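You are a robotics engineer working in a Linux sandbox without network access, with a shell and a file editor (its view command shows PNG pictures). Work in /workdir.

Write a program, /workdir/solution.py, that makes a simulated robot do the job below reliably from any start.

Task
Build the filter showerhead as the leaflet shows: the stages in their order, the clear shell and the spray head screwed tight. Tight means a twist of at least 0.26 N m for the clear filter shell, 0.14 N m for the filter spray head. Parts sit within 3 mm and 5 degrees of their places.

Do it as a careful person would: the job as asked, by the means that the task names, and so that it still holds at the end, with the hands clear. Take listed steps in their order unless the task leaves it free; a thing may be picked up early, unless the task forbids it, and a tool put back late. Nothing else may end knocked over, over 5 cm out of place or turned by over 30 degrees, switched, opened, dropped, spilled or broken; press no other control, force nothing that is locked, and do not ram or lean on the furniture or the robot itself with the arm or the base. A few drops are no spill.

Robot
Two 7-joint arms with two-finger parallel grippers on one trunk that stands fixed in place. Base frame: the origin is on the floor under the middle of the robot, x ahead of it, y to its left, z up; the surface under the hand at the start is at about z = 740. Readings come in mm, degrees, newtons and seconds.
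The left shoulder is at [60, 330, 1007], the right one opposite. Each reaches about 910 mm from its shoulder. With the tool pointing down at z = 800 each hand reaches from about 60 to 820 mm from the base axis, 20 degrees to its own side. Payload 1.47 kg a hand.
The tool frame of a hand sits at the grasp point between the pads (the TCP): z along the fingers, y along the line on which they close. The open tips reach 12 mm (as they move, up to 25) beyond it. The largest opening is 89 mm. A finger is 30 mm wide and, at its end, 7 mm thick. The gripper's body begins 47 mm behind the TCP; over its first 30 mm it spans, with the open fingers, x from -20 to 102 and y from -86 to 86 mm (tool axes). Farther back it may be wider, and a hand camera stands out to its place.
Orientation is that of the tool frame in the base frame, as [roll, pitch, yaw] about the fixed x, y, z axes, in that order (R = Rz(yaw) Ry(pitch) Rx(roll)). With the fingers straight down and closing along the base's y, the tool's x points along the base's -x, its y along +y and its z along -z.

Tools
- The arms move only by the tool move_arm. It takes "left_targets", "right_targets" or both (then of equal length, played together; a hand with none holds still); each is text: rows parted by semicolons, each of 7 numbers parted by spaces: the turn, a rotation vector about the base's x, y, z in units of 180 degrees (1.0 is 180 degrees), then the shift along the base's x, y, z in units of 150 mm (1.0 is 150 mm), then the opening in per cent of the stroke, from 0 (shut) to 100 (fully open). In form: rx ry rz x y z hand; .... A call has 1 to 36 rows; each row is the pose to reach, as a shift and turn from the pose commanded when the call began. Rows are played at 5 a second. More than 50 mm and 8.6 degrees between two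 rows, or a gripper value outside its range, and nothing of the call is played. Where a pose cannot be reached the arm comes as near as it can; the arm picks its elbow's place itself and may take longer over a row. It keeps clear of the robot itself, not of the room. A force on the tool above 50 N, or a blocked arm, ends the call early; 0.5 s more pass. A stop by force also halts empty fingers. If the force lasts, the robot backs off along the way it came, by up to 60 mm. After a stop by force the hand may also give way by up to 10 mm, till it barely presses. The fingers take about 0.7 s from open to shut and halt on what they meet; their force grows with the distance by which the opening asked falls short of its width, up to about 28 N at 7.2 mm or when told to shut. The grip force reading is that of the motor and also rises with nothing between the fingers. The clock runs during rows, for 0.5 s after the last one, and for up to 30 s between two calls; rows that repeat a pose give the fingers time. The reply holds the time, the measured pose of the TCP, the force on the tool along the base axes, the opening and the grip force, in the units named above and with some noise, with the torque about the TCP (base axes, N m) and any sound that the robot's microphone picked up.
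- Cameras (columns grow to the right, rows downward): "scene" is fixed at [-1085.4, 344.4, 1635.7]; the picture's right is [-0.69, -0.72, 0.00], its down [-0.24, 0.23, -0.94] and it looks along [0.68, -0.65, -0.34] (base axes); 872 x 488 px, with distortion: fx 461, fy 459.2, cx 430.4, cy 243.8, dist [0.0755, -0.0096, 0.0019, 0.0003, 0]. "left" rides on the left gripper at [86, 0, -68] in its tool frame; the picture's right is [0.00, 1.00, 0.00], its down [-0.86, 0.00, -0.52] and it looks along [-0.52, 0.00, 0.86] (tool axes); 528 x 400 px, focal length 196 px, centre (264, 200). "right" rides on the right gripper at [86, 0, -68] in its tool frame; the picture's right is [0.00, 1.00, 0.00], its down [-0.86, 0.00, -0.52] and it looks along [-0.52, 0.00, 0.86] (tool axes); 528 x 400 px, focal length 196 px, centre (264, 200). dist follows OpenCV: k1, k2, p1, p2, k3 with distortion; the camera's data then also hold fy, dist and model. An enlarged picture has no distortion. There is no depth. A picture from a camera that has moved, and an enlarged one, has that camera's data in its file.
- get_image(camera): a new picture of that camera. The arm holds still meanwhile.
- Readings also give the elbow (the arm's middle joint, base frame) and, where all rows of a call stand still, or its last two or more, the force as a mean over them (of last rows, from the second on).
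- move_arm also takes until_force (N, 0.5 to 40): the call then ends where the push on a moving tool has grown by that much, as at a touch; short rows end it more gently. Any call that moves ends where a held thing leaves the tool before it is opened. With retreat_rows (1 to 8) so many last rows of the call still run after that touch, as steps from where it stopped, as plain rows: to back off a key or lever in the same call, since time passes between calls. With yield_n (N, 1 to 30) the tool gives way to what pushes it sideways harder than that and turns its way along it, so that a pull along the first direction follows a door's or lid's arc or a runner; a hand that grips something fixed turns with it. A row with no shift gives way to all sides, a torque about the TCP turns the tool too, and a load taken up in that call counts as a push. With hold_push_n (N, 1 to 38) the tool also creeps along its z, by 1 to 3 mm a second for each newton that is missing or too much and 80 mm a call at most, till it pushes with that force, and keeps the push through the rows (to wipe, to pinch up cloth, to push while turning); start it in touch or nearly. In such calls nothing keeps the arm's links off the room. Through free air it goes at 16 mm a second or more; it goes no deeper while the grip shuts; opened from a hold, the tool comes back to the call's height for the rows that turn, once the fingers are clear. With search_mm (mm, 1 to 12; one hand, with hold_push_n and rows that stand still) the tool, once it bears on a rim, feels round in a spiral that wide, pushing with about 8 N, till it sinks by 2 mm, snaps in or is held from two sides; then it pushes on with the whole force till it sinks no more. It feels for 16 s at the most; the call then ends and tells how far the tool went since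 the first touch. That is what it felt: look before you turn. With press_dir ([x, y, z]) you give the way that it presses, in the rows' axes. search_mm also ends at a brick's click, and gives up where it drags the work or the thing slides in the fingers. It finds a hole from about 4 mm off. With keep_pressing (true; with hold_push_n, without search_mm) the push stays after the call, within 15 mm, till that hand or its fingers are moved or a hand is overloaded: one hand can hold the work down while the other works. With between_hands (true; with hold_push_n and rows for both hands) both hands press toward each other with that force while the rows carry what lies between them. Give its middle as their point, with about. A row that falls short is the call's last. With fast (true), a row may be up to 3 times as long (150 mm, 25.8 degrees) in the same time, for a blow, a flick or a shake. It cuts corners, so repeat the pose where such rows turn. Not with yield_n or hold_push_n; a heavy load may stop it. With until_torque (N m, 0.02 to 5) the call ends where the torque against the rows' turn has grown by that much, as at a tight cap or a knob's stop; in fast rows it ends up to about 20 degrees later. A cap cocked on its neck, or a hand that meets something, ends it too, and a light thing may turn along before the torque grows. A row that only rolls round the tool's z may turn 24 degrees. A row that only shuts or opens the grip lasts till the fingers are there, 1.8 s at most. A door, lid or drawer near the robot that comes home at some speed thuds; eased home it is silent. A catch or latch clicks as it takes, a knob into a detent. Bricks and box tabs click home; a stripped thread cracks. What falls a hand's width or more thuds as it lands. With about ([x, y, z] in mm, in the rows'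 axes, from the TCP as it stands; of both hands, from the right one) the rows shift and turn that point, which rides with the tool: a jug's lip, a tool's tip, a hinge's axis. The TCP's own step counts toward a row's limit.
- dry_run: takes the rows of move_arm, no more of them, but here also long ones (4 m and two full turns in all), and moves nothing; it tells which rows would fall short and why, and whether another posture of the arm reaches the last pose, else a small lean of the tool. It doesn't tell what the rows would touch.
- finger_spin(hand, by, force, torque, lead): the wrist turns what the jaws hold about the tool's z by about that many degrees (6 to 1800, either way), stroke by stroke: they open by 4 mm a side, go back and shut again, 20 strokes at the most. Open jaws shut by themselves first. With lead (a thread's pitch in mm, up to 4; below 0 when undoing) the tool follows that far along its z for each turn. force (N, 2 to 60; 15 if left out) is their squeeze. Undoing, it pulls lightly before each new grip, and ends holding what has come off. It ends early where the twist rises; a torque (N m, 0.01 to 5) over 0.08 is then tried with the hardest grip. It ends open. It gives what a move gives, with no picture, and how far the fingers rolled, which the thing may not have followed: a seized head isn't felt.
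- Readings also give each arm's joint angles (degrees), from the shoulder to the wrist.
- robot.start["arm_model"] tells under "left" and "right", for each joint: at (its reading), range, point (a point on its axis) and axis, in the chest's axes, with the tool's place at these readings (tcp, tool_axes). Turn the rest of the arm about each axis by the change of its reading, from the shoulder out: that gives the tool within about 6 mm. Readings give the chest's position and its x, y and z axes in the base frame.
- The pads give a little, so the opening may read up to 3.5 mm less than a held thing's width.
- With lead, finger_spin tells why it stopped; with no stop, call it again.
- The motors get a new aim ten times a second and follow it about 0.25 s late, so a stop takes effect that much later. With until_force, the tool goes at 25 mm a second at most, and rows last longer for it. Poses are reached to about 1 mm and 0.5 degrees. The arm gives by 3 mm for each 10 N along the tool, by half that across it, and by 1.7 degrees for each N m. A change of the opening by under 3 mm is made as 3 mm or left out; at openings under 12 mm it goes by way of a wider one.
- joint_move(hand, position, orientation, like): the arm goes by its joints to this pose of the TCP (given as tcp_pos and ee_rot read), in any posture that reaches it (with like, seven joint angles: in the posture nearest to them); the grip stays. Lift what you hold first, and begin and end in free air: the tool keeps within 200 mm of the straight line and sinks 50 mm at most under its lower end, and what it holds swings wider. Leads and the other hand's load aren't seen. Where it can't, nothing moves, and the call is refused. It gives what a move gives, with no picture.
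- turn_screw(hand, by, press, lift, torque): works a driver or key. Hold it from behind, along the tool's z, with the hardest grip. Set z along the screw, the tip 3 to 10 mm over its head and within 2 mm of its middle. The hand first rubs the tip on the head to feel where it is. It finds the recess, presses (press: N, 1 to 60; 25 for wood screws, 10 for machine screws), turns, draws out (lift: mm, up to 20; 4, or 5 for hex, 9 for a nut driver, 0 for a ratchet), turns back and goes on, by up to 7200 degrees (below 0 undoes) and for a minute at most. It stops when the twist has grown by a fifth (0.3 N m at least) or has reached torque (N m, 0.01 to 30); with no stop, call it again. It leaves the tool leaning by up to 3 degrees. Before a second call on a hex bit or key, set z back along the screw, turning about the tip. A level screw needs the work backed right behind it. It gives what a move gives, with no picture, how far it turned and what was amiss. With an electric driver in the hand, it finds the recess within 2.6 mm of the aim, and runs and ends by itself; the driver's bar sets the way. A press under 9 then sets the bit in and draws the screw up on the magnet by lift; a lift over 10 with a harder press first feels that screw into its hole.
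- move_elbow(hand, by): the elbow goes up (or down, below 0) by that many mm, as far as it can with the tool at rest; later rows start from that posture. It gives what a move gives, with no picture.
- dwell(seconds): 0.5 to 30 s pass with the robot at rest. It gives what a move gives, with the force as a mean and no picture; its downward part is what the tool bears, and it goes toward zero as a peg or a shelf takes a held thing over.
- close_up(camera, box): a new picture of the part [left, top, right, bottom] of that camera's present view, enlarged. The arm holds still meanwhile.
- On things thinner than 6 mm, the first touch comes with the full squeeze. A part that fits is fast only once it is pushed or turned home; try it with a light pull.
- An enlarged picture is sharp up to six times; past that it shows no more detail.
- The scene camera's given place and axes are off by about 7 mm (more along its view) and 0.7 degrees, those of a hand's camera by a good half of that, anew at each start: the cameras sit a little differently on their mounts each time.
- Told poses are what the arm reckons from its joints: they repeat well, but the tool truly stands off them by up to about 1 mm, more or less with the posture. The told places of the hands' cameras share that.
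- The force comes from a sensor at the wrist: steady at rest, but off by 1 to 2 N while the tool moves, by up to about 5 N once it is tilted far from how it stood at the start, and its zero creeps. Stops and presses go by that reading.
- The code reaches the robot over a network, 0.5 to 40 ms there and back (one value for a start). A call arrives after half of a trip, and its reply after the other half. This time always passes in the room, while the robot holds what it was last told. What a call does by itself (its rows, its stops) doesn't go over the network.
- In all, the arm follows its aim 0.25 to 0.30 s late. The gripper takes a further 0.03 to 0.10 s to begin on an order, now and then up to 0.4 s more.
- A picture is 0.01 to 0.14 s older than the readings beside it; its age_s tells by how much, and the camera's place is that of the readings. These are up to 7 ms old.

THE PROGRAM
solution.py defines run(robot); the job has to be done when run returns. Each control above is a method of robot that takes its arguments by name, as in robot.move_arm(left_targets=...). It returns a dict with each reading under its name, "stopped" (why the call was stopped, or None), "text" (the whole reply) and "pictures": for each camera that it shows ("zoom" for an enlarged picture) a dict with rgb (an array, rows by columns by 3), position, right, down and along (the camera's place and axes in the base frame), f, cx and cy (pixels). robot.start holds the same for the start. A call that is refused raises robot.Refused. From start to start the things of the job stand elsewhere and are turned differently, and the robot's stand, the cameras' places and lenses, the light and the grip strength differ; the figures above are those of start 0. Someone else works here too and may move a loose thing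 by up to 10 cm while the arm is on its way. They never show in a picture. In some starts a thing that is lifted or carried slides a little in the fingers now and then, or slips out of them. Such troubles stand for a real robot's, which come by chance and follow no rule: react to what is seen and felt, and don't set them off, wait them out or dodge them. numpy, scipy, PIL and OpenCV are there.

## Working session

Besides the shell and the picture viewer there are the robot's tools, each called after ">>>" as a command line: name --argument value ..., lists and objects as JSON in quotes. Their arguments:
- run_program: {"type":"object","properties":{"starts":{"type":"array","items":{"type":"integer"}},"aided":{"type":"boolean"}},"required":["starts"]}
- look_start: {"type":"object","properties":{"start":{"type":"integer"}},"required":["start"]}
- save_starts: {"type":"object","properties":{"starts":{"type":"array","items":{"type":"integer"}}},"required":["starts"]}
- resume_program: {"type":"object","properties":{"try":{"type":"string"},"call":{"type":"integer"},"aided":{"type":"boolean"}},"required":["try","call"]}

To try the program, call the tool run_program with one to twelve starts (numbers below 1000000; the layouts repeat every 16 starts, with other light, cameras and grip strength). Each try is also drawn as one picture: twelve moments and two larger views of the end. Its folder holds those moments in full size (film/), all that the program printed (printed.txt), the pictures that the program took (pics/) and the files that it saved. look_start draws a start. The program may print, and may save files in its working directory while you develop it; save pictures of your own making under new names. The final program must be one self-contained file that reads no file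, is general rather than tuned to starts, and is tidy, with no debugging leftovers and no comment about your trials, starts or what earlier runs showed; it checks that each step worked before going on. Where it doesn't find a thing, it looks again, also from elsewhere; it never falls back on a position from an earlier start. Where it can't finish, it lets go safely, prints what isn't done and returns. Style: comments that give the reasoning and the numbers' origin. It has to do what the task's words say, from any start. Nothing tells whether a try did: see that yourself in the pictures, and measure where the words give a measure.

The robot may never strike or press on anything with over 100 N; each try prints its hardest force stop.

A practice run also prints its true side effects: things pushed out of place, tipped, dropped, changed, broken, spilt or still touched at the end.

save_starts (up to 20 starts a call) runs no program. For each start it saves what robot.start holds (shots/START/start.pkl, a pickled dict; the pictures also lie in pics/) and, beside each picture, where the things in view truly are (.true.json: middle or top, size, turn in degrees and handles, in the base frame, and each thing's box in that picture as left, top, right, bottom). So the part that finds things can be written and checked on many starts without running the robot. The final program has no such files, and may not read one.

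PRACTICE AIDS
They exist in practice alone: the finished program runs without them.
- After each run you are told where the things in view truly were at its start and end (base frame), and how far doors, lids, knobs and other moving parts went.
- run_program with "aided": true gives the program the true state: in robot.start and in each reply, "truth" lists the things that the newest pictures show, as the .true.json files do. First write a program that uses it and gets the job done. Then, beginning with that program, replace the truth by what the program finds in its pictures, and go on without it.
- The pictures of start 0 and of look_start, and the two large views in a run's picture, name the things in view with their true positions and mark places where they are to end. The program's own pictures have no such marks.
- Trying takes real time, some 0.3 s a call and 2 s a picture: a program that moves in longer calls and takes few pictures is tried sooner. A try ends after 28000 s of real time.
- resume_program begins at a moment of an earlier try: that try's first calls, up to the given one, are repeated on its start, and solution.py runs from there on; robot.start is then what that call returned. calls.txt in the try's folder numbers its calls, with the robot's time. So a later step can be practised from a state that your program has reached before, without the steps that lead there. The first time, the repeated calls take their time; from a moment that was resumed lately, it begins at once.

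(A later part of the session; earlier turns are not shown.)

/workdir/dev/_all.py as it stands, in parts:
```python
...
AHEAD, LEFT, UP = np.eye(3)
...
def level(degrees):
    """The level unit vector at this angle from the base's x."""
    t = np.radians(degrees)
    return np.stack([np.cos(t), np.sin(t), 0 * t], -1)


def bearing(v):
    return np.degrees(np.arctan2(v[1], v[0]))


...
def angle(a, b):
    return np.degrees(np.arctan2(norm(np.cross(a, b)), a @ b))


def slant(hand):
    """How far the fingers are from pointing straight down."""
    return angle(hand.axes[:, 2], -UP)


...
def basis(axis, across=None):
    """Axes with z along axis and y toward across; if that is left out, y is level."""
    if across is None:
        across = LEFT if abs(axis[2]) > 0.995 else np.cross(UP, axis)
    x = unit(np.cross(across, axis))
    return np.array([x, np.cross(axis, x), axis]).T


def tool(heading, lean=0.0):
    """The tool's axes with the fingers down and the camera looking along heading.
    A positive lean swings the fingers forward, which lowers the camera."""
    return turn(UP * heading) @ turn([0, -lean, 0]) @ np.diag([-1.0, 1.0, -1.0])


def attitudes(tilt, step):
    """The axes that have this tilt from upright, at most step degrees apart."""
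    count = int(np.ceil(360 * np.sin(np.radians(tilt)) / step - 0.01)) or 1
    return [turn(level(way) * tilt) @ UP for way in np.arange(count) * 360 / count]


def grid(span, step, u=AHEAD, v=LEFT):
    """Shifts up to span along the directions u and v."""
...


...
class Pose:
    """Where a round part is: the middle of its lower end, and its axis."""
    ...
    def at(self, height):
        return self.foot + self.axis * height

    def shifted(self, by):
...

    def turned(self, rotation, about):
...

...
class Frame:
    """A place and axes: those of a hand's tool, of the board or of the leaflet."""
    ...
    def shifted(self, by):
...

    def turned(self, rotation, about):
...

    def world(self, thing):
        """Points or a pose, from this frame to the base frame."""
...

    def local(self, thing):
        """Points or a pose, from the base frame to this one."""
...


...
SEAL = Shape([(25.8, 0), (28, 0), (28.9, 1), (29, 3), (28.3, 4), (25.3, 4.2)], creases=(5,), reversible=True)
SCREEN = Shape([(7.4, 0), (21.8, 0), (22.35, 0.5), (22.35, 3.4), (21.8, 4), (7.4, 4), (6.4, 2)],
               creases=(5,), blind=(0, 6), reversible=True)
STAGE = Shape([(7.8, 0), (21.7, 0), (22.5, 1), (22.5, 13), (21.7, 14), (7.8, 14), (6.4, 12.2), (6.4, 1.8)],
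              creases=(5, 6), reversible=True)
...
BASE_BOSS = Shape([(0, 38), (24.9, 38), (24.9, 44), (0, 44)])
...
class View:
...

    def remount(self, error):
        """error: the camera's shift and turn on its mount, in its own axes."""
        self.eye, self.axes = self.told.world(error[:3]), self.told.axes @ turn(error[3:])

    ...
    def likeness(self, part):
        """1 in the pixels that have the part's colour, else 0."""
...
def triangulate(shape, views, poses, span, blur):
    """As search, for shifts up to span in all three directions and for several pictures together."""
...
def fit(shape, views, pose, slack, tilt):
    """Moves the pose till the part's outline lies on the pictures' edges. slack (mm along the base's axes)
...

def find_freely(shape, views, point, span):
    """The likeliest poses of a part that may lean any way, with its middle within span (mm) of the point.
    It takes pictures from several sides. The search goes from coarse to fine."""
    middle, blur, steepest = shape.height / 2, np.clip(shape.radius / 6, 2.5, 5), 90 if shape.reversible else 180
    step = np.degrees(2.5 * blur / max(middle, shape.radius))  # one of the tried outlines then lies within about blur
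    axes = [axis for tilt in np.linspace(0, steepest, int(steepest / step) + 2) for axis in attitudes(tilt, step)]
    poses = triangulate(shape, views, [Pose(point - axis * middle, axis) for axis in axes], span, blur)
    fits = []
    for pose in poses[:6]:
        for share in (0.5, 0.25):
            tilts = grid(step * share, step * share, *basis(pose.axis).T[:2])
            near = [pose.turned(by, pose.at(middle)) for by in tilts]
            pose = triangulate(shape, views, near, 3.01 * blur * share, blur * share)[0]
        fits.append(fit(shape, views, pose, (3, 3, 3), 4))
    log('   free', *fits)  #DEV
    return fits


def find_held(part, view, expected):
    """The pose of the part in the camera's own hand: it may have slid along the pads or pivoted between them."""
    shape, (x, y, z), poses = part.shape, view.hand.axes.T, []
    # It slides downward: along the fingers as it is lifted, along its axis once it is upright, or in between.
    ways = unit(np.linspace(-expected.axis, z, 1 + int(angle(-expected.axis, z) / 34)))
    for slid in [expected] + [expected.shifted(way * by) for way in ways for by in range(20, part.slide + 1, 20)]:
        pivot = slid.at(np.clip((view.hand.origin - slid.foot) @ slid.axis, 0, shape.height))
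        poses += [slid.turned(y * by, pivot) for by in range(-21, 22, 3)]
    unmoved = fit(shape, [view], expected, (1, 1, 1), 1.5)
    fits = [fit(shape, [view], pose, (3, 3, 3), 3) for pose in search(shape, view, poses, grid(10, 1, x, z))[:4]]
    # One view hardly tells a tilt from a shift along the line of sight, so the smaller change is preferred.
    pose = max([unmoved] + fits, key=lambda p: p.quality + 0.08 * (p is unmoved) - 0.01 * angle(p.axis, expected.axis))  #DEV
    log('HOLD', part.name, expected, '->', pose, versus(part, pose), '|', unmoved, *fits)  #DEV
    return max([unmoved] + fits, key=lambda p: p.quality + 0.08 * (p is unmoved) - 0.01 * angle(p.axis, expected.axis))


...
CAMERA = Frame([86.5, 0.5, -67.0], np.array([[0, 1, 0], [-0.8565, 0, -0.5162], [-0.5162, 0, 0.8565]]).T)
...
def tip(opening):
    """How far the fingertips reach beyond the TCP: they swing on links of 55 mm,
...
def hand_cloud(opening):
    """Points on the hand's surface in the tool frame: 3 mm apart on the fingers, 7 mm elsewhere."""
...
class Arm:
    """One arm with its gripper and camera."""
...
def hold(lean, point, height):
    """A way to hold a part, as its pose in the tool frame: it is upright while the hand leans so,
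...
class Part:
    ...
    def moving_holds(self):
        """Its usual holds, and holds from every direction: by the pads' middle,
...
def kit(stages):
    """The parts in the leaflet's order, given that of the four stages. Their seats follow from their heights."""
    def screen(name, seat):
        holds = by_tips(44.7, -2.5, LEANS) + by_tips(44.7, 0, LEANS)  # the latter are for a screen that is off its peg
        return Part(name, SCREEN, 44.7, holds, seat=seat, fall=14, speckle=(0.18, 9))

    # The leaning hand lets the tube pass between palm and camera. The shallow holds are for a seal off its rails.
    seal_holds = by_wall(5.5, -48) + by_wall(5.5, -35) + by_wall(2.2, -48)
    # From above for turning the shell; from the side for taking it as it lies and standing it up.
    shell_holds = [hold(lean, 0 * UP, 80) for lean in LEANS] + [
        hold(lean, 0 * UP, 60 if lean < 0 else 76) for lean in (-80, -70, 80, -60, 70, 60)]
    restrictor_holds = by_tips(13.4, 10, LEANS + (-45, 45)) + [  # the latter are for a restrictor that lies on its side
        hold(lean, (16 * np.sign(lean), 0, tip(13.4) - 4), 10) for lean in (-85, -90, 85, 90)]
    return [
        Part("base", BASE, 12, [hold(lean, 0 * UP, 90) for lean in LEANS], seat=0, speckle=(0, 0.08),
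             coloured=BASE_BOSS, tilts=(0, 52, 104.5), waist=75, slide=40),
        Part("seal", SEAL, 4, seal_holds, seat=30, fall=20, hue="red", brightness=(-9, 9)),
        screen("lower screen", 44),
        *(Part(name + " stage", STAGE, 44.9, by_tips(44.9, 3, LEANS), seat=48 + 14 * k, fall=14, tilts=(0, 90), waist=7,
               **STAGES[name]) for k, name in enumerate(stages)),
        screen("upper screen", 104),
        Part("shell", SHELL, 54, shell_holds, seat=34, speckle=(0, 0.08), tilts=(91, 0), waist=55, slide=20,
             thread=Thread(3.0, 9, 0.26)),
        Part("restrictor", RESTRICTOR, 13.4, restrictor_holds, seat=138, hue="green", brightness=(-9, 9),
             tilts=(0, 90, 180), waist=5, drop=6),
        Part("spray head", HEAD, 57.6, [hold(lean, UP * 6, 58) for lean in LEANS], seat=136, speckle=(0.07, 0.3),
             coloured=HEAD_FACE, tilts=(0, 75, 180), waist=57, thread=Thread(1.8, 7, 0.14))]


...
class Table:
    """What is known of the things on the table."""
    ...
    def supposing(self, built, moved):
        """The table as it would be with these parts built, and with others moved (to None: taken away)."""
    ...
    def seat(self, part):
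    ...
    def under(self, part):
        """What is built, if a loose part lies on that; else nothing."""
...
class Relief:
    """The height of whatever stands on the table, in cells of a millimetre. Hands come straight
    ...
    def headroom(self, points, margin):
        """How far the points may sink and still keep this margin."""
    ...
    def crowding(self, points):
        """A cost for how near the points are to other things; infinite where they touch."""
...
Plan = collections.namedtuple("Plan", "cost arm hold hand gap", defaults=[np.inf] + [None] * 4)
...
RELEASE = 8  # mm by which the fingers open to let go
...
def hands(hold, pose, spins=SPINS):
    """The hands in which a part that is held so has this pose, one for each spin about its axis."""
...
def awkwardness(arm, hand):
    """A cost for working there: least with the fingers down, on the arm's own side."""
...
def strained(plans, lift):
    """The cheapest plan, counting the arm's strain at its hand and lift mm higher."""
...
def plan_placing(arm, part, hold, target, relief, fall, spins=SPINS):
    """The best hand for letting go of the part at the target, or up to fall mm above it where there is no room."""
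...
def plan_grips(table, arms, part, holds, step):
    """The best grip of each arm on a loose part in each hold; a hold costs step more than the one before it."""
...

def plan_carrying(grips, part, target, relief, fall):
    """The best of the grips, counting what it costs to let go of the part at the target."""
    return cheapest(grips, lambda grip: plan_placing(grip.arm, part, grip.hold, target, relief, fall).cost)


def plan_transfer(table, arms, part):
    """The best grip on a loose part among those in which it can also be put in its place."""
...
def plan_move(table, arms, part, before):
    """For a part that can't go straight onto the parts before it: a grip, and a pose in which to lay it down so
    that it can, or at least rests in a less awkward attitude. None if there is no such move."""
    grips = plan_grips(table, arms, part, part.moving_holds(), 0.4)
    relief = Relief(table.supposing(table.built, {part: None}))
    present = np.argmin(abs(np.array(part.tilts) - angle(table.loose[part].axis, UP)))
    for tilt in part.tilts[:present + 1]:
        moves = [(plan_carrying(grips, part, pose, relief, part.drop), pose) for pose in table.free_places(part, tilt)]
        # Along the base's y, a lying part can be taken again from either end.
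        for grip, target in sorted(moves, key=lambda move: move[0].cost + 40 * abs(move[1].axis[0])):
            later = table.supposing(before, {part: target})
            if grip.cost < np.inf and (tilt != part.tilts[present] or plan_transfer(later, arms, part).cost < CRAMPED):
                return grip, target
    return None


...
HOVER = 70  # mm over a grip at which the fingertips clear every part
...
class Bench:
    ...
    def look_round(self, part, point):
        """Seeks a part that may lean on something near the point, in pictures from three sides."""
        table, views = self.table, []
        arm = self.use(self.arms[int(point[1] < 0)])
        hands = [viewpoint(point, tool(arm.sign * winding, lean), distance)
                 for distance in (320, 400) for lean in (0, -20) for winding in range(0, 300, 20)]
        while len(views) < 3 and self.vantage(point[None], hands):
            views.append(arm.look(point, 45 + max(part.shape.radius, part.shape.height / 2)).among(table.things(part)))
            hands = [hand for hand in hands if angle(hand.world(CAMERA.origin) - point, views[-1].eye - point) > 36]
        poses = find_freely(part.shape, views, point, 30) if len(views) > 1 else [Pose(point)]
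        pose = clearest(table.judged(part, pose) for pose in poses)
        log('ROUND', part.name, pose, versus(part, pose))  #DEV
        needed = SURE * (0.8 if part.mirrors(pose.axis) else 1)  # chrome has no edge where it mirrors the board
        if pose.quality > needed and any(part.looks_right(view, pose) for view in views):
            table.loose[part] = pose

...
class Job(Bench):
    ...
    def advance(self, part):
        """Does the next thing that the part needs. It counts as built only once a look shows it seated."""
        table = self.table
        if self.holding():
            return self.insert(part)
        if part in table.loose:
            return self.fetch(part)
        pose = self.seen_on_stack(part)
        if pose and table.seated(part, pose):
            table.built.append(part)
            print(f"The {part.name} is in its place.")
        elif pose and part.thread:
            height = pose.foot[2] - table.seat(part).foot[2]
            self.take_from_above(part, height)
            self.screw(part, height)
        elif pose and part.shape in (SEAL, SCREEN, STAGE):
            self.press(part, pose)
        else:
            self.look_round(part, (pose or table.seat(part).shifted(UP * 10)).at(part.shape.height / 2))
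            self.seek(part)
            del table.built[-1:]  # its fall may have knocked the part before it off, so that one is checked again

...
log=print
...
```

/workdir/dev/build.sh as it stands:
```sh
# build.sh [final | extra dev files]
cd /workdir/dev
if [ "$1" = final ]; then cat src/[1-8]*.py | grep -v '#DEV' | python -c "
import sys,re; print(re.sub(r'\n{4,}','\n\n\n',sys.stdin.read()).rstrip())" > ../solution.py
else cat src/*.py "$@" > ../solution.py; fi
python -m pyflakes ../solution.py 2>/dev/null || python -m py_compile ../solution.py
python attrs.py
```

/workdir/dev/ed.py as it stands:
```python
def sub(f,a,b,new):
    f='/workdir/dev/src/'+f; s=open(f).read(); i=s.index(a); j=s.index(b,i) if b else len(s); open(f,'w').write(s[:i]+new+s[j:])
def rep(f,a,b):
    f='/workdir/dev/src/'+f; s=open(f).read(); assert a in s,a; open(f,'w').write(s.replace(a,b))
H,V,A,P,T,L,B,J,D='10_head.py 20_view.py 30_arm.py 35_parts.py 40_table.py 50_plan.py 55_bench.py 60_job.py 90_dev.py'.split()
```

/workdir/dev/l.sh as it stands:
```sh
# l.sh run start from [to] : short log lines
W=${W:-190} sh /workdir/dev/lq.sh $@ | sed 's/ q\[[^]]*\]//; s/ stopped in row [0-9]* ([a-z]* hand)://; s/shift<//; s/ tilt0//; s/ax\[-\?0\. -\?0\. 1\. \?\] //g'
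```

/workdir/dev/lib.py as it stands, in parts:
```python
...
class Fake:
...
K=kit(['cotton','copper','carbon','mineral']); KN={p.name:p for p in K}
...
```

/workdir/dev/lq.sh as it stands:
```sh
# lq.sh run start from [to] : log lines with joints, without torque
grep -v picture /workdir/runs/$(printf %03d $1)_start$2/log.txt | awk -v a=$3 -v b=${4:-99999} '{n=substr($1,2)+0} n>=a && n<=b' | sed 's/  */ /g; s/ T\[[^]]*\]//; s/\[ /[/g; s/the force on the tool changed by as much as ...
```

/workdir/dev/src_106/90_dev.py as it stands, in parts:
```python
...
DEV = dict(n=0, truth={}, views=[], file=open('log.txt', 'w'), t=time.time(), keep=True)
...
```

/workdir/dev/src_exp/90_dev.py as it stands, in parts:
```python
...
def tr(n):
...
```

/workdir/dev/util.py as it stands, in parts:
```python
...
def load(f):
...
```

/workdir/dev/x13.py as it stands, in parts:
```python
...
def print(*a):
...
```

```bash
cd /workdir/dev; cat > t63.py <<'EOF'
from lib import *
import _all,copy,time
_all.log=lambda *a:None
seal=KN['seal']; rng=np.random.default_rng(0)
arms=[Arm(Fake(4),s) for s in ('left','right')]
def rolled(x,depth,lean,roll):
    p=np.array([x,0,tip(4)-depth])
    h=hold(lean,p+LEFT*26.8,2)
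    return h.turned(np.cross(h.axis,LEFT)*roll,p)
cl=np.r_[hand_cloud(13),hand_cloud(9)]
res=collections.defaultdict(list)
for st,bo,ba,lo,la,loose in pickle.load(open('askew.pkl','rb')):
  for k in range(4):
    t=Table(Frame(bo,ba)); t.built=K[:1]; p=Pose(*loose['seal'])
    if k: p=p.shifted(rng.normal(0,.5,3)).turned(rng.normal(0,1,3),p.foot)
    t.loose={seal:p}
    relief=Relief(t,[seal]+t.built)
    for key in itertools.product((-15,-13,-11),(1.5,2.5,3.5),(-40,-30,-20,-10),(15,25,35,45,55)):
        ok=[(round(slant(h)),s) for s in (45,135,225,315,30,150,210,330,60,120,240,300) for h in hands(rolled(*key),p,[s]) if slant(h)<45 and relief.headroom(h.world(cl),2)>-.01]
        res[key].append(ok)
for key,v in sorted(res.items(),key=lambda kv:-sum(map(bool,kv[1])))[:45]:
    print(key,' '.join(''.join(str(len(o)) if o else '.' for o in v[i:i+4]) for i in range(0,28,4)),v[0],v[4])
EOF
OMP_NUM_THREADS=1 python t63.py
```

```text
(-15, 1.5, -30, 35) 111. 2122 12.. 11.1 12.. 2222 .... [(17, 210)] [(2, 225), (10, 210)]
(-15, 1.5, -30, 45) .... 1112 121. 1..1 1111 1222 .... [] [(10, 225)]
(-15, 1.5, -20, 45) .... 112. 1212 .1.2 2211 2112 .... [] [(14, 225)]
(-13, 1.5, -30, 35) .... .212 111. 1..1 1121 2111 .... [] []
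(-13, 1.5, -20, 35) .11. 2.31 .121 .12. ..21 ..21 .... [] [(19, 210), (4, 240)]
(-15, 1.5, -20, 35) .... 3.31 .111 1..1 11.. 1..1 .1.. [] [(9, 225), (19, 210), (4, 240)]
(-15, 2.5, -30, 45) .... 1111 1.1. .... 1211 111. .... [] [(10, 225)]
(-15, 1.5, -40, 35) .... 111. .... .... 1111 1111 ..1. [] [(9, 210)]
(-15, 2.5, -30, 35) 111. 2.2. 11.. .1.. 12.. 1..1 .... [(17, 210)] [(2, 225), (10, 210)]
(-11, 1.5, -20, 35) 11.. 21.1 22.. 11.. 1..1 1... .... [(18, 210)] [(9, 225), (19, 210)]
(-15, 1.5, -20, 55) .... 12.1 .12. .... .111 11.. .... [] [(21, 225)]
(-15, 3.5, -30, 45) .... 1111 ..1. .... 1111 ...1 .... [] [(10, 225)]
(-13, 1.5, -30, 45) .... 1112 11.1 .... ..1. 22.. .... [] [(10, 225)]
(-11, 1.5, -30, 35) .... 1.11 .1.1 .... .111 .11. .... [] [(10, 210)]
(-11, 1.5, -20, 45) .... 11.1 121. .... .... 1112 .... [] [(14, 225)]
(-15, 1.5, -30, 25) .... 1.11 111. .... .2.. 1..1 .... [] [(6, 210)]
(-13, 1.5, -20, 45) .... 2113 1.1. .... ..1. 2.1. .... [] [(14, 225), (5, 240)]
(-11, 1.5, -30, 45) .... 11.1 .1.. .... .111 ...2 .... [] [(10, 225)]
(-13, 1.5, -30, 25) .... ..11 11.. .... .1.1 1... .... [] []
(-13, 1.5, -20, 55) .... 1121 .... .... ..1. ...1 .... [] [(15, 240)]
(-13, 2.5, -20, 45) .... 1.2. .... .... .... 1111 .... [] [(5, 240)]
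(-15, 1.5, -30, 55) .... .1.1 1.1. .... ...1 .... .... [] []
(-15, 2.5, -20, 45) .... .... .1.. .... .111 ...1 .... [] []
(-13, 2.5, -30, 45) .... 11.1 .1.. .... .1.. .... .... [] [(10, 225)]
(-11, 1.5, -30, 55) .... 1111 .... .... .... 1... .... [] [(19, 225)]
(-11, 2.5, -30, 45) .... 11.1 .... .... ..1. ...1 .... [] [(10, 225)]
(-15, 1.5, -40, 45) .... 1..1 .1.. .... .... ...1 .... [] [(16, 210)]
(-15, 1.5, -10, 55) .... .... .1.. .... 11.. 1... .... [] []
(-15, 2.5, -40, 35) .... ..1. .... .... ...1 ..11 .... [] []
(-13, 1.5, -30, 55) .... 1111 .... .... .... .... .... [] [(19, 225)]
(-13, 1.5, -10, 55) .... 1.11 .... .... .... ..1. .... [] [(18, 240)]
(-13, 2.5, -30, 35) .... 1.1. .1.. .... .... ...1 .... [] [(10, 210)]
(-13, 2.5, -20, 55) .... 1.11 .... .... .1.. .... .... [] [(15, 240)]
(-11, 1.5, -20, 55) .... 1111 .... .... .... .... .... [] [(21, 225)]
(-15, 1.5, -40, 55) .... 1.11 .... .... .... .... .... [] [(21, 225)]
(-15, 1.5, -20, 25) .... ...1 ..1. ...2 .... .... .... [] []
(-15, 2.5, -30, 25) .... .... .111 .... .... .... .... [] []
(-15, 2.5, -30, 55) .... 11.1 .... .... .... .... .... [] [(19, 225)]
(-15, 2.5, -20, 35) .... .... .... 1..1 .... ...1 .... [] []
(-15, 2.5, -20, 55) .... .1.1 .... .... ..1. .... .... [] []
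(-15, 3.5, -40, 35) .... 1... .... .... .... ...1 .... [] [(9, 210)]
(-15, 3.5, -20, 55) .... .1.1 .... .... .... .... .... [] []
(-13, 1.5, -40, 35) .... ...1 .... .... .1.. .... .... [] []
(-13, 3.5, -30, 45) .... 1.1. .... .... .... .... .... [] [(10, 225)]
(-11, 1.5, -30, 25) .... .... 11.. .... .... .... .... [] []
```

```bash
cd /workdir/dev; cat > _e.py <<'EOF'
from ed import *
rep(V, '''    def remount(self, error):
''', '''    def masked(self, part):
        """This view, white where it has the part's colour and black elsewhere."""
        other = copy.copy(self)
        other.rgb = np.dstack([self.likeness(part) * 255] * 3)
        return other

    def remount(self, error):
''')
sub(V, 'def find_freely(', 'def find_held(', '''def find_freely(part, views, point, span):
    """The likeliest poses of a part that may lean any way, with its middle within span (mm) of the point.
    It takes pictures from several sides. The search goes from coarse to fine."""
    shape = part.shape
    guides = [view.masked(part) for view in views] if shape is SEAL else views  # the base has rims of the seal's size
    middle, blur, steepest = shape.height / 2, np.clip(shape.radius / 6, 2.5, 5), 90 if shape.reversible else 180
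    step = np.degrees(2.5 * blur / max(middle, shape.radius))  # one of the tried outlines then lies within about blur
    axes = [axis for tilt in np.linspace(0, steepest, int(steepest / step) + 2) for axis in attitudes(tilt, step)]
    poses = triangulate(shape, guides, [Pose(point - axis * middle, axis) for axis in axes], span, blur)
    fits = []
    for pose in poses[:6]:
        for share in (0.5, 0.25):
            tilts = grid(step * share, step * share, *basis(pose.axis).T[:2])
            near = [pose.turned(by, pose.at(middle)) for by in tilts]
            pose = triangulate(shape, guides, near, 3.01 * blur * share, blur * share)[0]
        fits.append(fit(shape, views, pose, (3, 3, 3), 4))
    log('   free', *fits)  #DEV
    return fits


''')
rep(B, 'find_freely(part.shape, views', 'find_freely(part, views')
rep(L, '''def plan_carrying(''', '''def plan_unhooking(table, arms, seal):
    """The best grip of each arm on a seal that hangs askew round the base. Only where its high side
    rises over the boss is there room inside it for a finger, between the seal and the tube."""
    pose, relief, gap = table.loose[seal], Relief(table, [seal] + table.built), seal.width + 9
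    boss, plans = table.seat(table.built[0]).foot[2] + BASE_BOSS.height, []
    for spoke, lean, skew in itertools.product(level(np.arange(0, 360, 3)) @ basis(pose.axis).T, (0, 8), (-10, 0, 10)):
        point, tangent = pose.at(2) + spoke * 26.8, np.cross(pose.axis, spoke)
        if 4.5 < point[2] - boss < 10:
            axes = tool(bearing(tangent * tangent[2]) + skew, lean)  # the camera looks uphill
            hand = Frame(point - axes @ (-13, 0, tip(gap) - 3), axes)
            room = min(relief.headroom(hand.world(hand_cloud(gap)) + by, 2) for by in grid(1, 1))
            cost = relief.crowding(hand.world(hand_cloud(gap))) + abs(skew) - 10 * np.clip(room, -2, 2)
            plans += [Plan(cost + awkwardness(arm, hand), arm, hand.local(pose), hand, gap) for arm in arms]
    return [strained([plan for plan in plans if plan.arm is arm], HOVER) for arm in arms]


def plan_carrying(''')
rep(L, '''    grips = plan_grips(table, arms, part, part.moving_holds(), 0.4)
''', '''    hooked = part.shape is SEAL and table.under(part)
    grips = plan_unhooking(table, arms, part) if hooked else plan_grips(table, arms, part, part.moving_holds(), 0.4)
''')
rep(P, 'seat=30, fall=20, hue="red"', 'seat=30, fall=20, drop=15, hue="red"')
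rep(J, '''        elif pose and part.shape in (SEAL, SCREEN, STAGE):
''', '''        elif pose and part.shape in (SEAL, SCREEN, STAGE) and angle(pose.axis, UP) < 35:  # a steeper one would jam
''')
EOF
python _e.py; cat > t64.py <<'EOF'
from lib import *
import _all,copy,time
_all.log=lambda *a:None
seal=KN['seal']; rng=np.random.default_rng(0)
for st,bo,ba,lo,la,loose in pickle.load(open('askew.pkl','rb')):
  arms=[Arm(Fake(st%16),s) for s in ('left','right')]
  for k in range(4):
    t=Table(Frame(bo,ba)); t.leaflet=Frame(lo,la); t.built=K[:1]; t.loose={KN[n]:Pose(*q) for n,q in loose.items()}; p=t.loose[seal]
    if k: p=p.shifted(rng.normal(0,.5,3)).turned(rng.normal(0,1,3),p.foot).turned(UP*90*k,t.seat(seal).foot)
    t.loose[seal]=p; t0=time.time()
    g=plan_unhooking(t,arms,seal); m=plan_move(t,arms,seal,K[:1]); tr=plan_transfer(t,arms,seal)
    s=f'{st} {angle(p.axis,UP):.0f} transfer {tr.cost:.0f} grips {[round(q.cost,0) for q in g]}'
    if m:
        h=m[0].hand; pl=plan_placing(m[0].arm,seal,m[0].hold,m[1],Relief(t.supposing(t.built,{seal:None})),seal.drop)
        s+=f' move {m[0].cost:.0f} {m[0].arm.side} slant {slant(h):.0f} tips {h.world(hand_cloud(13))[:,2].min()-t.seat(K[0]).foot[2]:.1f} tube {h.local(t.seat(K[0]).at(46)).round(1)} drop {pl.hand.world(m[0].hold).foot[2]-m[1].foot[2]:.1f} slant {slant(pl.hand):.0f}'
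    print(s,f'{time.time()-t0:.1f}s')
EOF
OMP_NUM_THREADS=1 python t64.py
```

```text
100 30 transfer inf grips [inf, inf] 1.3s
100 30 transfer inf grips [inf, inf] 1.1s
100 30 transfer inf grips [inf, inf] 1.2s
100 30 transfer inf grips [inf, inf] 1.3s
101 43 transfer inf grips [np.float64(3.0), np.float64(12.0)] move 55 right slant 8 tips 44.7 tube [-26.2 -13.4  29.6] drop 6.7 slant 39 1.6s
101 43 transfer inf grips [np.float64(11.0), np.float64(14.0)] move 60 right slant 8 tips 44.7 tube [-23.8  15.6  29.2] drop 6.0 slant 38 1.7s
101 44 transfer inf grips [np.float64(6.0), np.float64(1.0)] move 57 right slant 0 tips 46.2 tube [-28.8  16.5  25.1] drop 6.2 slant 44 1.6s
101 43 transfer inf grips [np.float64(19.0), np.float64(-2.0)] move 54 right slant 0 tips 46.3 tube [-29.3  16.4  25.2] drop 6.1 slant 43 1.6s
102 38 transfer inf grips [np.float64(25.0), np.float64(20.0)] move 57 right slant 8 tips 43.2 tube [-24.7 -16.5  27.9] drop 5.7 slant 33 1.7s
102 40 transfer inf grips [np.float64(20.0), np.float64(23.0)] move 64 right slant 8 tips 43.1 tube [-25.9  17.   27.9] drop 5.7 slant 34 1.7s
102 37 transfer inf grips [np.float64(26.0), np.float64(23.0)] move 63 right slant 8 tips 43.0 tube [-24.1  17.4  27.6] drop 5.5 slant 32 1.7s
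102 38 transfer inf grips [np.float64(22.0), np.float64(17.0)] move 54 right slant 8 tips 42.7 tube [-25.  -18.2  27.4] drop 5.5 slant 33 1.6s
106 31 transfer inf grips [inf, inf] 1.0s
106 30 transfer inf grips [inf, np.float64(52.0)] move 86 right slant 8 tips 43.7 tube [-18.1  20.6  27.4] drop 4.1 slant 24 1.7s
106 32 transfer inf grips [inf, np.float64(53.0)] move 85 right slant 8 tips 44.3 tube [-18.8 -20.4  28.1] drop 4.1 slant 26 1.7s
106 32 transfer inf grips [inf, inf] 1.1s
107 44 transfer inf grips [np.float64(13.0), np.float64(11.0)] move 58 left slant 8 tips 43.9 tube [-26.5  13.6  28.8] drop 6.8 slant 39 1.6s
107 45 transfer inf grips [np.float64(-3.0), np.float64(-5.0)] move 44 right slant 0 tips 47.5 tube [-28.7 -15.7  26.5] drop 6.7 slant 45 1.4s
107 44 transfer inf grips [np.float64(7.0), np.float64(8.0)] move 56 right slant 0 tips 45.8 tube [-29.8 -16.   24.7] drop 6.3 slant 44 1.5s
107 43 transfer inf grips [np.float64(15.0), np.float64(12.0)] move 56 right slant 8 tips 43.3 tube [-27.9 -14.5  28.4] drop 6.5 slant 38 1.5s
109 43 transfer inf grips [np.float64(12.0), np.float64(20.0)] move 53 left slant 8 tips 44.7 tube [-23.8  16.6  29.2] drop 6.2 slant 38 1.6s
109 43 transfer inf grips [np.float64(12.0), np.float64(28.0)] move 78 right slant 8 tips 42.2 tube [-27.4  16.1  27.2] drop 6.2 slant 38 1.7s
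109 43 transfer inf grips [np.float64(20.0), np.float64(23.0)] move 74 right slant 8 tips 42.5 tube [-27.7  16.3  27.5] drop 6.4 slant 38 1.8s
109 44 transfer inf grips [np.float64(16.0), np.float64(-5.0)] move 51 right slant 0 tips 47.1 tube [-29.3  16.9  26. ] drop 6.5 slant 44 1.7s
96 21 transfer inf grips [inf, inf] 1.4s
96 21 transfer inf grips [inf, inf] 1.3s
96 20 transfer inf grips [inf, inf] 1.4s
96 22 transfer inf grips [inf, inf] 1.3s
```

```bash
cd /workdir/dev; cat > _e.py <<'EOF'
from ed import *
sub(L, 'def plan_unhooking(', 'def plan_carrying(', '''def plan_unhooking(table, arms, seal):
    """The best grip of each arm on a seal that hangs askew round the base. Only where its high side
    rises over the boss is there room for a pad's corner inside it, between the seal and the tube."""
    pose, relief, gap = table.loose[seal], Relief(table, [seal] + table.built), seal.width + RELEASE
    spokes, plans = level(np.arange(0, 360, 3)) @ basis(pose.axis).T, []
    for spoke, lean, skew in itertools.product(spokes[spokes[:, 2] > 0], (0, 8, 16), range(-20, 21, 10)):
        uphill = np.cross(pose.axis, spoke) * np.cross(pose.axis, spoke)[2]
        axes = tool(bearing(-uphill) + skew, -lean)
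        hand = Frame(pose.at(2) + spoke * 26.8 - axes @ (-13.5, 0, tip(gap) - 2.5), axes)
        points = hand.world(hand_cloud(gap))
        blocked = sum(relief.headroom(points + by, 2) < 0 for by in np.r_[grid(1, 1), [-UP]])  # if it errs by 1 mm
        cost = relief.crowding(points) + abs(skew) + 5 * blocked
        plans += [Plan(cost + awkwardness(arm, hand), arm, hand.local(pose), hand, gap) for arm in arms]
    return [strained([plan for plan in plans if plan.arm is arm], HOVER) for arm in arms]


''')
EOF
python _e.py; python - <<'EOF'
from lib import *
print(tool(0,0),tool(0,8)); print(Frame([0,0,0],tool(0,0)).world(CAMERA.origin))
EOF
```

```text
[[-1.  0.  0.]
 [ 0.  1.  0.]
 [ 0.  0. -1.]] [[-0.99  0.    0.14]
 [ 0.    1.    0.  ]
 [-0.14  0.   -0.99]]
[-86.5   0.5  67. ]
```

```bash
cd /workdir/dev; cat > _e.py <<'EOF'
from ed import *
rep(L,'axes = tool(bearing(-uphill) + skew, -lean)','axes = tool(bearing(uphill) + skew, lean)')
EOF
python _e.py; OMP_NUM_THREADS=1 python t64.py | sed 's/np.float64//g'
```

```text
100 30 transfer inf grips [(82.0), (54.0)] move 84 right slant 8 tips 43.6 tube [-18.7 -20.2  27.4] drop 3.5 slant 24 4.2s
100 30 transfer inf grips [(51.0), (52.0)] move 82 right slant 8 tips 43.5 tube [-19.  -20.7  27.4] drop 3.4 slant 24 4.3s
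100 30 transfer inf grips [inf, (109.0)] move 140 right slant 8 tips 43.8 tube [-18.  -20.1  27.5] drop 3.8 slant 25 4.3s
100 30 transfer inf grips [inf, inf] 3.6s
101 43 transfer inf grips [(17.0), (11.0)] move 57 right slant 0 tips 46.1 tube [-29.  -16.7  25. ] drop 5.2 slant 43 4.3s
101 43 transfer inf grips [(16.0), (13.0)] move 72 right slant 0 tips 46.0 tube [-29.1  16.7  25. ] drop 5.2 slant 43 4.4s
101 44 transfer inf grips [(17.0), (12.0)] move 63 right slant 0 tips 51.6 tube [-25.7  11.4  30.5] drop 7.1 slant 44 4.3s
101 43 transfer inf grips [(23.0), (11.0)] move 66 right slant 0 tips 46.7 tube [-29.8  16.4  25.7] drop 5.5 slant 43 4.3s
102 38 transfer inf grips [(27.0), (24.0)] move 61 right slant 8 tips 43.6 tube [-25.2 -16.5  28.3] drop 5.2 slant 33 4.3s
102 40 transfer inf grips [(26.0), (29.0)] move 73 left slant 8 tips 43.5 tube [-26.4 -17.   28.4] drop 5.1 slant 34 4.2s
102 37 transfer inf grips [(32.0), (30.0)] move 69 right slant 8 tips 43.4 tube [-24.6  17.4  28.1] drop 4.9 slant 32 4.3s
102 38 transfer inf grips [(28.0), (24.0)] move 61 right slant 8 tips 44.5 tube [-24.7 -16.9  29.1] drop 5.4 slant 34 4.1s
106 31 transfer inf grips [(44.0), (48.0)] move 73 left slant 8 tips 43.1 tube [-19.7  20.7  27.1] drop 3.3 slant 25 4.2s
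106 30 transfer inf grips [(71.0), (42.0)] move 76 right slant 8 tips 44.1 tube [-18.6  20.6  27.9] drop 3.6 slant 24 4.2s
106 32 transfer inf grips [(39.0), (38.0)] move 67 left slant 8 tips 43.5 tube [-19.3  20.9  27.4] drop 3.0 slant 25 4.1s
106 32 transfer inf grips [(33.0), (39.0)] move 62 left slant 8 tips 43.5 tube [-20.4  20.2  27.5] drop 3.3 slant 25 4.6s
107 44 transfer inf grips [(21.0), (17.0)] move 64 right slant 0 tips 46.0 tube [-29.3 -16.4  25. ] drop 5.6 slant 44 4.8s
107 45 transfer inf grips [(14.0), (13.0)] move 63 right slant 0 tips 53.3 tube [-24.3 -10.4  32.2] drop 7.4 slant 45 4.8s
107 44 transfer inf grips [(14.0), (14.0)] move 75 right slant 0 tips 46.2 tube [-29.4  15.   25.2] drop 5.7 slant 44 4.6s
107 43 transfer inf grips [(16.0), (13.0)] move 60 right slant 0 tips 46.3 tube [-29.8 -16.3  25.2] drop 5.5 slant 43 4.4s
109 43 transfer inf grips [(17.0), (27.0)] move 63 left slant 0 tips 51.6 tube [-25.3  11.8  30.5] drop 7.1 slant 43 4.3s
109 43 transfer inf grips [(17.0), (22.0)] move 63 left slant 0 tips 51.3 tube [-24.5  11.4  30.2] drop 7.1 slant 43 4.4s
109 43 transfer inf grips [(18.0), (21.0)] move 63 left slant 0 tips 45.4 tube [-29.3  18.   24.4] drop 5.4 slant 43 4.6s
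109 44 transfer inf grips [(25.0), (15.0)] move 70 right slant 0 tips 46.7 tube [-29.9  17.8  25.7] drop 5.6 slant 44 4.8s
96 21 transfer inf grips [inf, inf] 3.8s
96 21 transfer inf grips [inf, inf] 3.8s
96 20 transfer inf grips [inf, inf] 3.8s
96 22 transfer inf grips [inf, inf] 3.9s
```

```bash
cd /workdir/dev; python resume.py 107:101:136:seal 107:100:121:seal 107:102:156:seal 107:106:113:seal 107:109:148:seal 107:107:167:seal
```

```text
unknown attrs: []
unused: [] []
[231.3, 206.2, 261.8, 186.1, 242.3, 269.7]
```

>>> resume_program --try "107_start101" --call 136 --aided true

```text
start 101: the program ran to its end; ended at 513 s after 151 calls; force stops 0; side effects: none; picture: runs/108_start101/film.png
truly, at the start (base frame, mm): shower filter base middle [323.0, -137.0, 809.0], turned 119.0 degrees; filter housing seal middle [359.0, 34.0, 757.0], turned -90.0 degrees; steel filter screen middle [359.0, 125.0, 758.0], turned -90.0 degrees; cotton filter stage middle [438.0, -396.0, 747.0], turned -150.0 degrees; copper filter stage middle [529.0, 199.0, 747.0], turned 80.0 degrees; carbon filter stage middle [426.0, -170.0, 755.0], turned 9.0 degrees; mineral filter stage middle [430.0, 155.0, 755.0], turned 25.0 degrees; steel filter screen middle [359.0, -305.0, 758.0], turned -90.0 degrees; flow restrictor middle [377.0, -28.0, 757.0], turned -120.0 degrees; clear filter shell middle [554.0, -167.0, 776.0], turned 110.0 degrees; filter spray head middle [529.0, 108.0, 780.0], turned -128.0 degrees; brown work board middle [444.0, -90.0, 752.0], turned -90.0 degrees; shower filter leaflet middle [732.0, -96.0, 873.0], turned -92.0 degrees
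truly, at the end (base frame, mm): shower filter base middle [469.0, -91.0, 809.0], turned 90.0 degrees; filter housing seal middle [470.0, -91.0, 780.0], turned -55.0 degrees; steel filter screen middle [359.0, 125.0, 758.0], turned -90.0 degrees; cotton filter stage middle [438.0, -396.0, 747.0], turned -150.0 degrees; copper filter stage middle [529.0, 199.0, 747.0], turned 80.0 degrees; carbon filter stage middle [426.0, -170.0, 755.0], turned 9.0 degrees; mineral filter stage middle [430.0, 155.0, 755.0], turned 25.0 degrees; steel filter screen middle [359.0, -305.0, 758.0], turned -90.0 degrees; flow restrictor middle [377.0, -28.0, 757.0], turned -120.0 degrees; clear filter shell middle [509.0, -285.0, 776.0], turned 26.0 degrees; filter spray head middle [529.0, 107.0, 780.0], turned -128.0 degrees; brown work board middle [444.0, -90.0, 752.0], turned -90.0 degrees; shower filter leaflet middle [732.0, -96.0, 873.0], turned -92.0 degrees
287 calls 24 pictures 283 s, cpu 17
```

```bash
cd /workdir/dev; sh l.sh 108 101 141 200 | grep -v "still\|follow<travel" | cut -c1-180
```

```text
#141 LOCATE [-0.33 -1.16 0.73] [468.4 -91.2 748. ] q0.76 ERR[-0.4 -1. 0. ] true tilt 0 yaw 90.0
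#141 LOCATE [-0.43 0.57 0.62] [468.7 -89.3 747.9] ax[-0.01 -0. 1. ] q0.79 ERR[-0.6 0.6 -0.1] true tilt 0 yaw 90.0
#141 STACK seal [-0.38 -0.29 19.7 ] [468.5 -90.2 797. ] ax[-0.77 0.26 0.59] q0.35 ERR[8.9 -2.7 12.2] true tilt 43 yaw -6.0
#143 LOCATE [-0.33 -1.16 0.73] [468.4 -91.2 748. ] q0.76 ERR[-0.4 -1. 0. ] true tilt 0 yaw 90.0
#143 LOCATE [-0.43 0.57 0.62] [468.7 -89.3 747.9] ax[-0.01 -0. 1. ] q0.79 ERR[-0.6 0.6 -0.1] true tilt 0 yaw 90.0
#143 LOCATE [-0.75 -0.4 0.43] [468.1 -90.1 747.7] ax[0. -0.01 1. ] q0.75 ERR[-0.9 -0.4 -0.3] true tilt 0 yaw 90.0
#143 STACK seal [-0.5 -0.33 19.7 ] [468.4 -90.3 797. ] ax[-0.77 0.26 0.59] q0.35 ERR[8.8 -2.7 12.2] true tilt 43 yaw -6.0
#150 free [459.2 -87.3 784.9] ax[-0.64 0.23 0.73] q0.77 [460.5 -87.1 781.7] ax[-0.36 -0.04 0.93] q0.27 [462.4 -89.8 779.7] ax[-0.53 0.45 0.72] q0.39 [459.2 -87.3 784.9] ax[-0.64 0.
#150 ROUND seal [459.2 -87.3 784.9] ax[-0.64 0.23 0.73] q0.77 ERR[-0.2 0.1 0.4] true tilt 43 yaw -6.0
#150 like 1.0 speckle 0.173
#154 frame [443.89 -90.92 747.3 ] 0.0 72 0.97
#156 STACK base [-0.35 -0.75 1.91] [468.5 -90.7 749.2] ax[0. 0.01 1. ] q0.74 ERR[-0.4 0.1 1.2] true tilt 0 yaw 90.0 True
#156 PRINT The base is in its place.
#160 frame [443.89 -90.92 747.3 ] 0.0 72 0.99
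#160 MOVE seal [356.1 -219.9 747.3] q0.00
#161 PLAN seal right 60 hold [-19.5 -21.7 37.1] ax[0.32 -0.53 -0.79] q0.77 winding 70 gap 12
#163 INSPECT seal [459.2 -87.3 784.9] ax[-0.64 0.23 0.73] q0.77 -> [459.4 -87.1 785. ] ax[-0.64 0.23 0.73] q0.89 ERR[0. 0.4 0.6] true tilt 43 yaw -6.0
#164 follow<settle<come_down<pick r t289 p[471.7 -56.8 879.2] w70 tilt8 F[0.4 -0.1 -0.1] op12.2 g0.1
#165 lower<come_down<pick r t292 p[472.3 -56.9 819. ] w70 tilt8 F[0.5 -0.2 0.1] op12.2 g0.1
#166 THERE [0.29 0.15 -0.03] [459.7 -86.9 785. ] ax[-0.64 0.23 0.73] q0.86 ERR[0.3 0.6 0.5] true tilt 43 yaw -6.0
#167 grip<pick<move r t293 p[472.5 -56.8 819.3] w70 tilt8 F[1.2 0.1 0.5] op3.5 g26.0
#168 pick<move<fetch r t295 p[471.8 -56.9 839. ] w70 tilt8 F[0.8 -0.5 -0.4] op3.5 g25.2
#171 follow<settle<let_go<move r t302 p[392.8 -236.4 797.2] w120 tilt38 F[-0.3 0.6 0.9] op3.5 g25.5
#172 settle<let_go<move<fetch r t303 p[393.3 -237.5 797.1] w120 tilt38 F[-0.4 0.5 0.9] op3.5 g25.1
#173 settle<let_go<move<fetch r t304 p[393.1 -237.5 797.1] w120 tilt38 F[-0.7 0.7 1. ] op3.5 g25.3
#174 lower<let_go<move r t307 p[393.1 -237.6 777.5] w120 tilt38 F[-0.4 0.6 1.1] op3.5 g25.4
#175 grip<release<let_go r t308 p[393.3 -237.7 777.8] w120 tilt38 F[-0.6 1.1 2.8] op11.5 g0.1
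#176 release<let_go<move r t309 p[392.8 -237.6 794.1] w120 tilt38 F[-0.5 0.6 0.8] op12.2 g0.1
#180 frame [443.89 -90.92 747.3 ] 0.0 72 0.97
#181 candidate seal [355.4 -219.4 747.3] q1.00 -> [355.5 -219.4 747.4] q0.78 ERR[-0.5 0.6 -0.5] true tilt 0 yaw -69.0
#181 like 1.0 speckle 0.079
#182 PLAN seal left 135 hold [-16. -26.8 24.3] ax[0.74 0. -0.67] q0.00 winding 75 gap 22
#184 INSPECT seal [355.5 -219.4 747.4] q0.78 -> [355.2 -219.5 747.1] q0.84 ERR[-0.8 0.5 -0.8] true tilt 0 yaw -69.0
#185 follow<settle<come_down<pick l t325 p[330.9 -204.4 835.1] w75 tilt48 F[-0.8 -0.1 0. ] op21.8 g0.0
#186 settle<come_down<pick<fetch l t327 p[330.8 -205.4 835.4] w75 tilt48 F[-0.5 0.1 0. ] op21.8 g0.1
#187 lower<come_down<pick l t330 p[331. -205.2 775.4] w75 tilt48 F[-0.9 0.5 0.1] op21.8 g0.1
#188 THERE [-0.1 -0.14 -0. ] [355.1 -219.7 747.1] q0.89 ERR[-0.9 0.3 -0.8] true tilt 0 yaw -69.0
#189 grip<pick<fetch l t331 p[331.9 -205.7 775.7] w75 tilt48 F[-0.8 0.1 0.4] op2.9 g25.3
#190 pick<fetch<advance l t333 p[331.4 -205.8 795.3] w75 tilt48 F[-0.6 0.2 -0.2] op2.9 g24.3
#190 PLACING seal 68 winding 90 fall 15.0
#192 LOCATE [-0.34 -0.48 0.2 ] [468.7 -90.4 747.5] q0.75 ERR[-0.5 -0.4 -0.5] true tilt 0 yaw 90.0
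#194 HOLD seal [468.5 -90.8 812.6] ax[0.01 0.01 1. ] q0.89 -> [468.4 -91.4 812.8] ax[0.01 0.01 1. ] q0.72 ERR[-0.6 -0.3 -1.1] true tilt 0 yaw -55.0 | [468.4 -91.4 812.8] ax[0.01 0.
#194 LOCATE [-0.25 -0.07 0.2 ] [468.3 -90.5 747.5] q0.87 ERR[-0.7 -0.5 -0.5] true tilt 0 yaw 90.0
#195 follow<settle<insert<advance l t341 p[441.2 -81.9 823.6] w90 tilt48 F[-0.7 0. 0.1] op2.9 g25.0
#196 settle<insert<advance<build l t342 p[441.8 -82.7 823.4] w90 tilt48 F[-0.9 0.1 -0.4] op2.9 g24.9
#197 lower<insert<advance l t343 p[442. -82.8 821.3] w90 tilt48 F[-0.6 0.4 -0.1] op2.9 g24.6
#197 LOWERED seal short 0.6 ERR[-0.3 0.2 -0.9] true tilt 0 yaw -55.0
#198 grip<release<insert l t344 p[442. -82.8 821.4] w90 tilt48 F[-0.8 0.2 -0.2] op12.2 g0.0
#199 release<insert<advance l t345 p[442.1 -82.9 830.7] w90 tilt47 F[-0.6 0.3 -0.5] op12.2 g0.1
```

>>> resume_program --try "107_start100" --call 121 --aided true

```text
start 100: the program ran to its end; ended at 562 s after 169 calls; force stops 0; side effects: none; picture: runs/109_start100/film.png
truly, at the start (base frame, mm): shower filter base middle [446.0, -39.0, 809.0], turned 58.0 degrees; filter housing seal middle [498.0, 59.0, 757.0], turned -89.0 degrees; steel filter screen middle [496.0, 150.0, 758.0], turned -89.0 degrees; cotton filter stage middle [695.0, -384.0, 747.0], turned 97.0 degrees; copper filter stage middle [728.0, -4.0, 755.0], turned -76.0 degrees; carbon filter stage middle [528.0, -51.0, 755.0], turned -95.0 degrees; mineral filter stage middle [571.0, 68.0, 755.0], turned -169.0 degrees; steel filter screen middle [504.0, -280.0, 758.0], turned -89.0 degrees; flow restrictor middle [431.0, -201.0, 757.0], turned -105.0 degrees; clear filter shell middle [654.0, -200.0, 776.0], turned -179.0 degrees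; filter spray head middle [672.0, -84.0, 780.0], turned 10.0 degrees; brown work board middle [585.0, -64.0, 752.0], turned -89.0 degrees
truly, at the end (base frame, mm): shower filter base middle [610.0, -63.0, 809.0], turned -29.0 degrees; filter housing seal middle [610.0, -64.0, 781.0], turned -43.0 degrees; steel filter screen middle [496.0, 149.0, 758.0], turned -89.0 degrees; cotton filter stage middle [695.0, -384.0, 747.0], turned 97.0 degrees; copper filter stage middle [728.0, -4.0, 755.0], turned -76.0 degrees; carbon filter stage middle [528.0, -51.0, 755.0], turned -95.0 degrees; mineral filter stage middle [571.0, 68.0, 755.0], turned -169.0 degrees; steel filter screen middle [504.0, -281.0, 758.0], turned -89.0 degrees; flow restrictor middle [431.0, -201.0, 757.0], turned -105.0 degrees; clear filter shell middle [654.0, -215.0, 776.0], turned -93.0 degrees; filter spray head middle [673.0, -84.0, 780.0], turned 10.0 degrees; brown work board middle [585.0, -64.0, 752.0], turned -89.0 degrees; shower filter leaflet middle [899.0, -7.0, 873.0], turned -94.0 degrees
truly, parts that move: heated towel rail switch slides from 0 (shut) to 13 (open) mm: 0 at the start, 0 to 0 on the way, 0 at the end
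290 calls 23 pictures 361 s, cpu 17
```

>>> resume_program --try "107_start109" --call 148 --aided true

```text
start 109: the program ran to its end; ended at 505 s after 145 calls; force stops 0; side effects: none; picture: runs/110_start109/film.png
truly, at the start (base frame, mm): shower filter base middle [305.0, 77.0, 809.0], turned -93.0 degrees; filter housing seal middle [309.0, 184.0, 757.0], turned -90.0 degrees; steel filter screen middle [309.0, 275.0, 758.0], turned -90.0 degrees; cotton filter stage middle [508.0, -177.0, 755.0], turned -176.0 degrees; copper filter stage middle [526.0, 310.0, 755.0], turned -126.0 degrees; carbon filter stage middle [231.0, 6.0, 754.0], turned -16.0 degrees; mineral filter stage middle [389.0, 290.0, 755.0], turned 119.0 degrees; steel filter screen middle [309.0, -155.0, 758.0], turned -90.0 degrees; flow restrictor middle [227.0, -86.0, 749.0], turned -176.0 degrees; clear filter shell middle [448.0, -43.0, 776.0], turned 165.0 degrees; filter spray head middle [465.0, 153.0, 780.0], turned -178.0 degrees; brown work board middle [394.0, 60.0, 752.0], turned -90.0 degrees; shower filter leaflet middle [682.0, -2.0, 873.0], turned -92.0 degrees
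truly, at the end (base frame, mm): shower filter base middle [419.0, 60.0, 809.0], turned -91.0 degrees; filter housing seal middle [420.0, 59.0, 780.0], turned 84.0 degrees; steel filter screen middle [309.0, 275.0, 758.0], turned -90.0 degrees; cotton filter stage middle [508.0, -177.0, 755.0], turned -176.0 degrees; copper filter stage middle [526.0, 310.0, 755.0], turned -126.0 degrees; carbon filter stage middle [231.0, 6.0, 754.0], turned -16.0 degrees; mineral filter stage middle [389.0, 290.0, 755.0], turned 119.0 degrees; steel filter screen middle [309.0, -155.0, 758.0], turned -90.0 degrees; flow restrictor middle [227.0, -86.0, 749.0], turned -176.0 degrees; clear filter shell middle [409.0, -120.0, 776.0], turned 171.0 degrees; filter spray head middle [465.0, 153.0, 780.0], turned -178.0 degrees; brown work board middle [394.0, 60.0, 752.0], turned -90.0 degrees; shower filter leaflet middle [682.0, -2.0, 873.0], turned -92.0 degrees; purple work board middle [474.0, 50.0, 536.0], turned -90.0 degrees
293 calls 24 pictures 281 s, cpu 18
```

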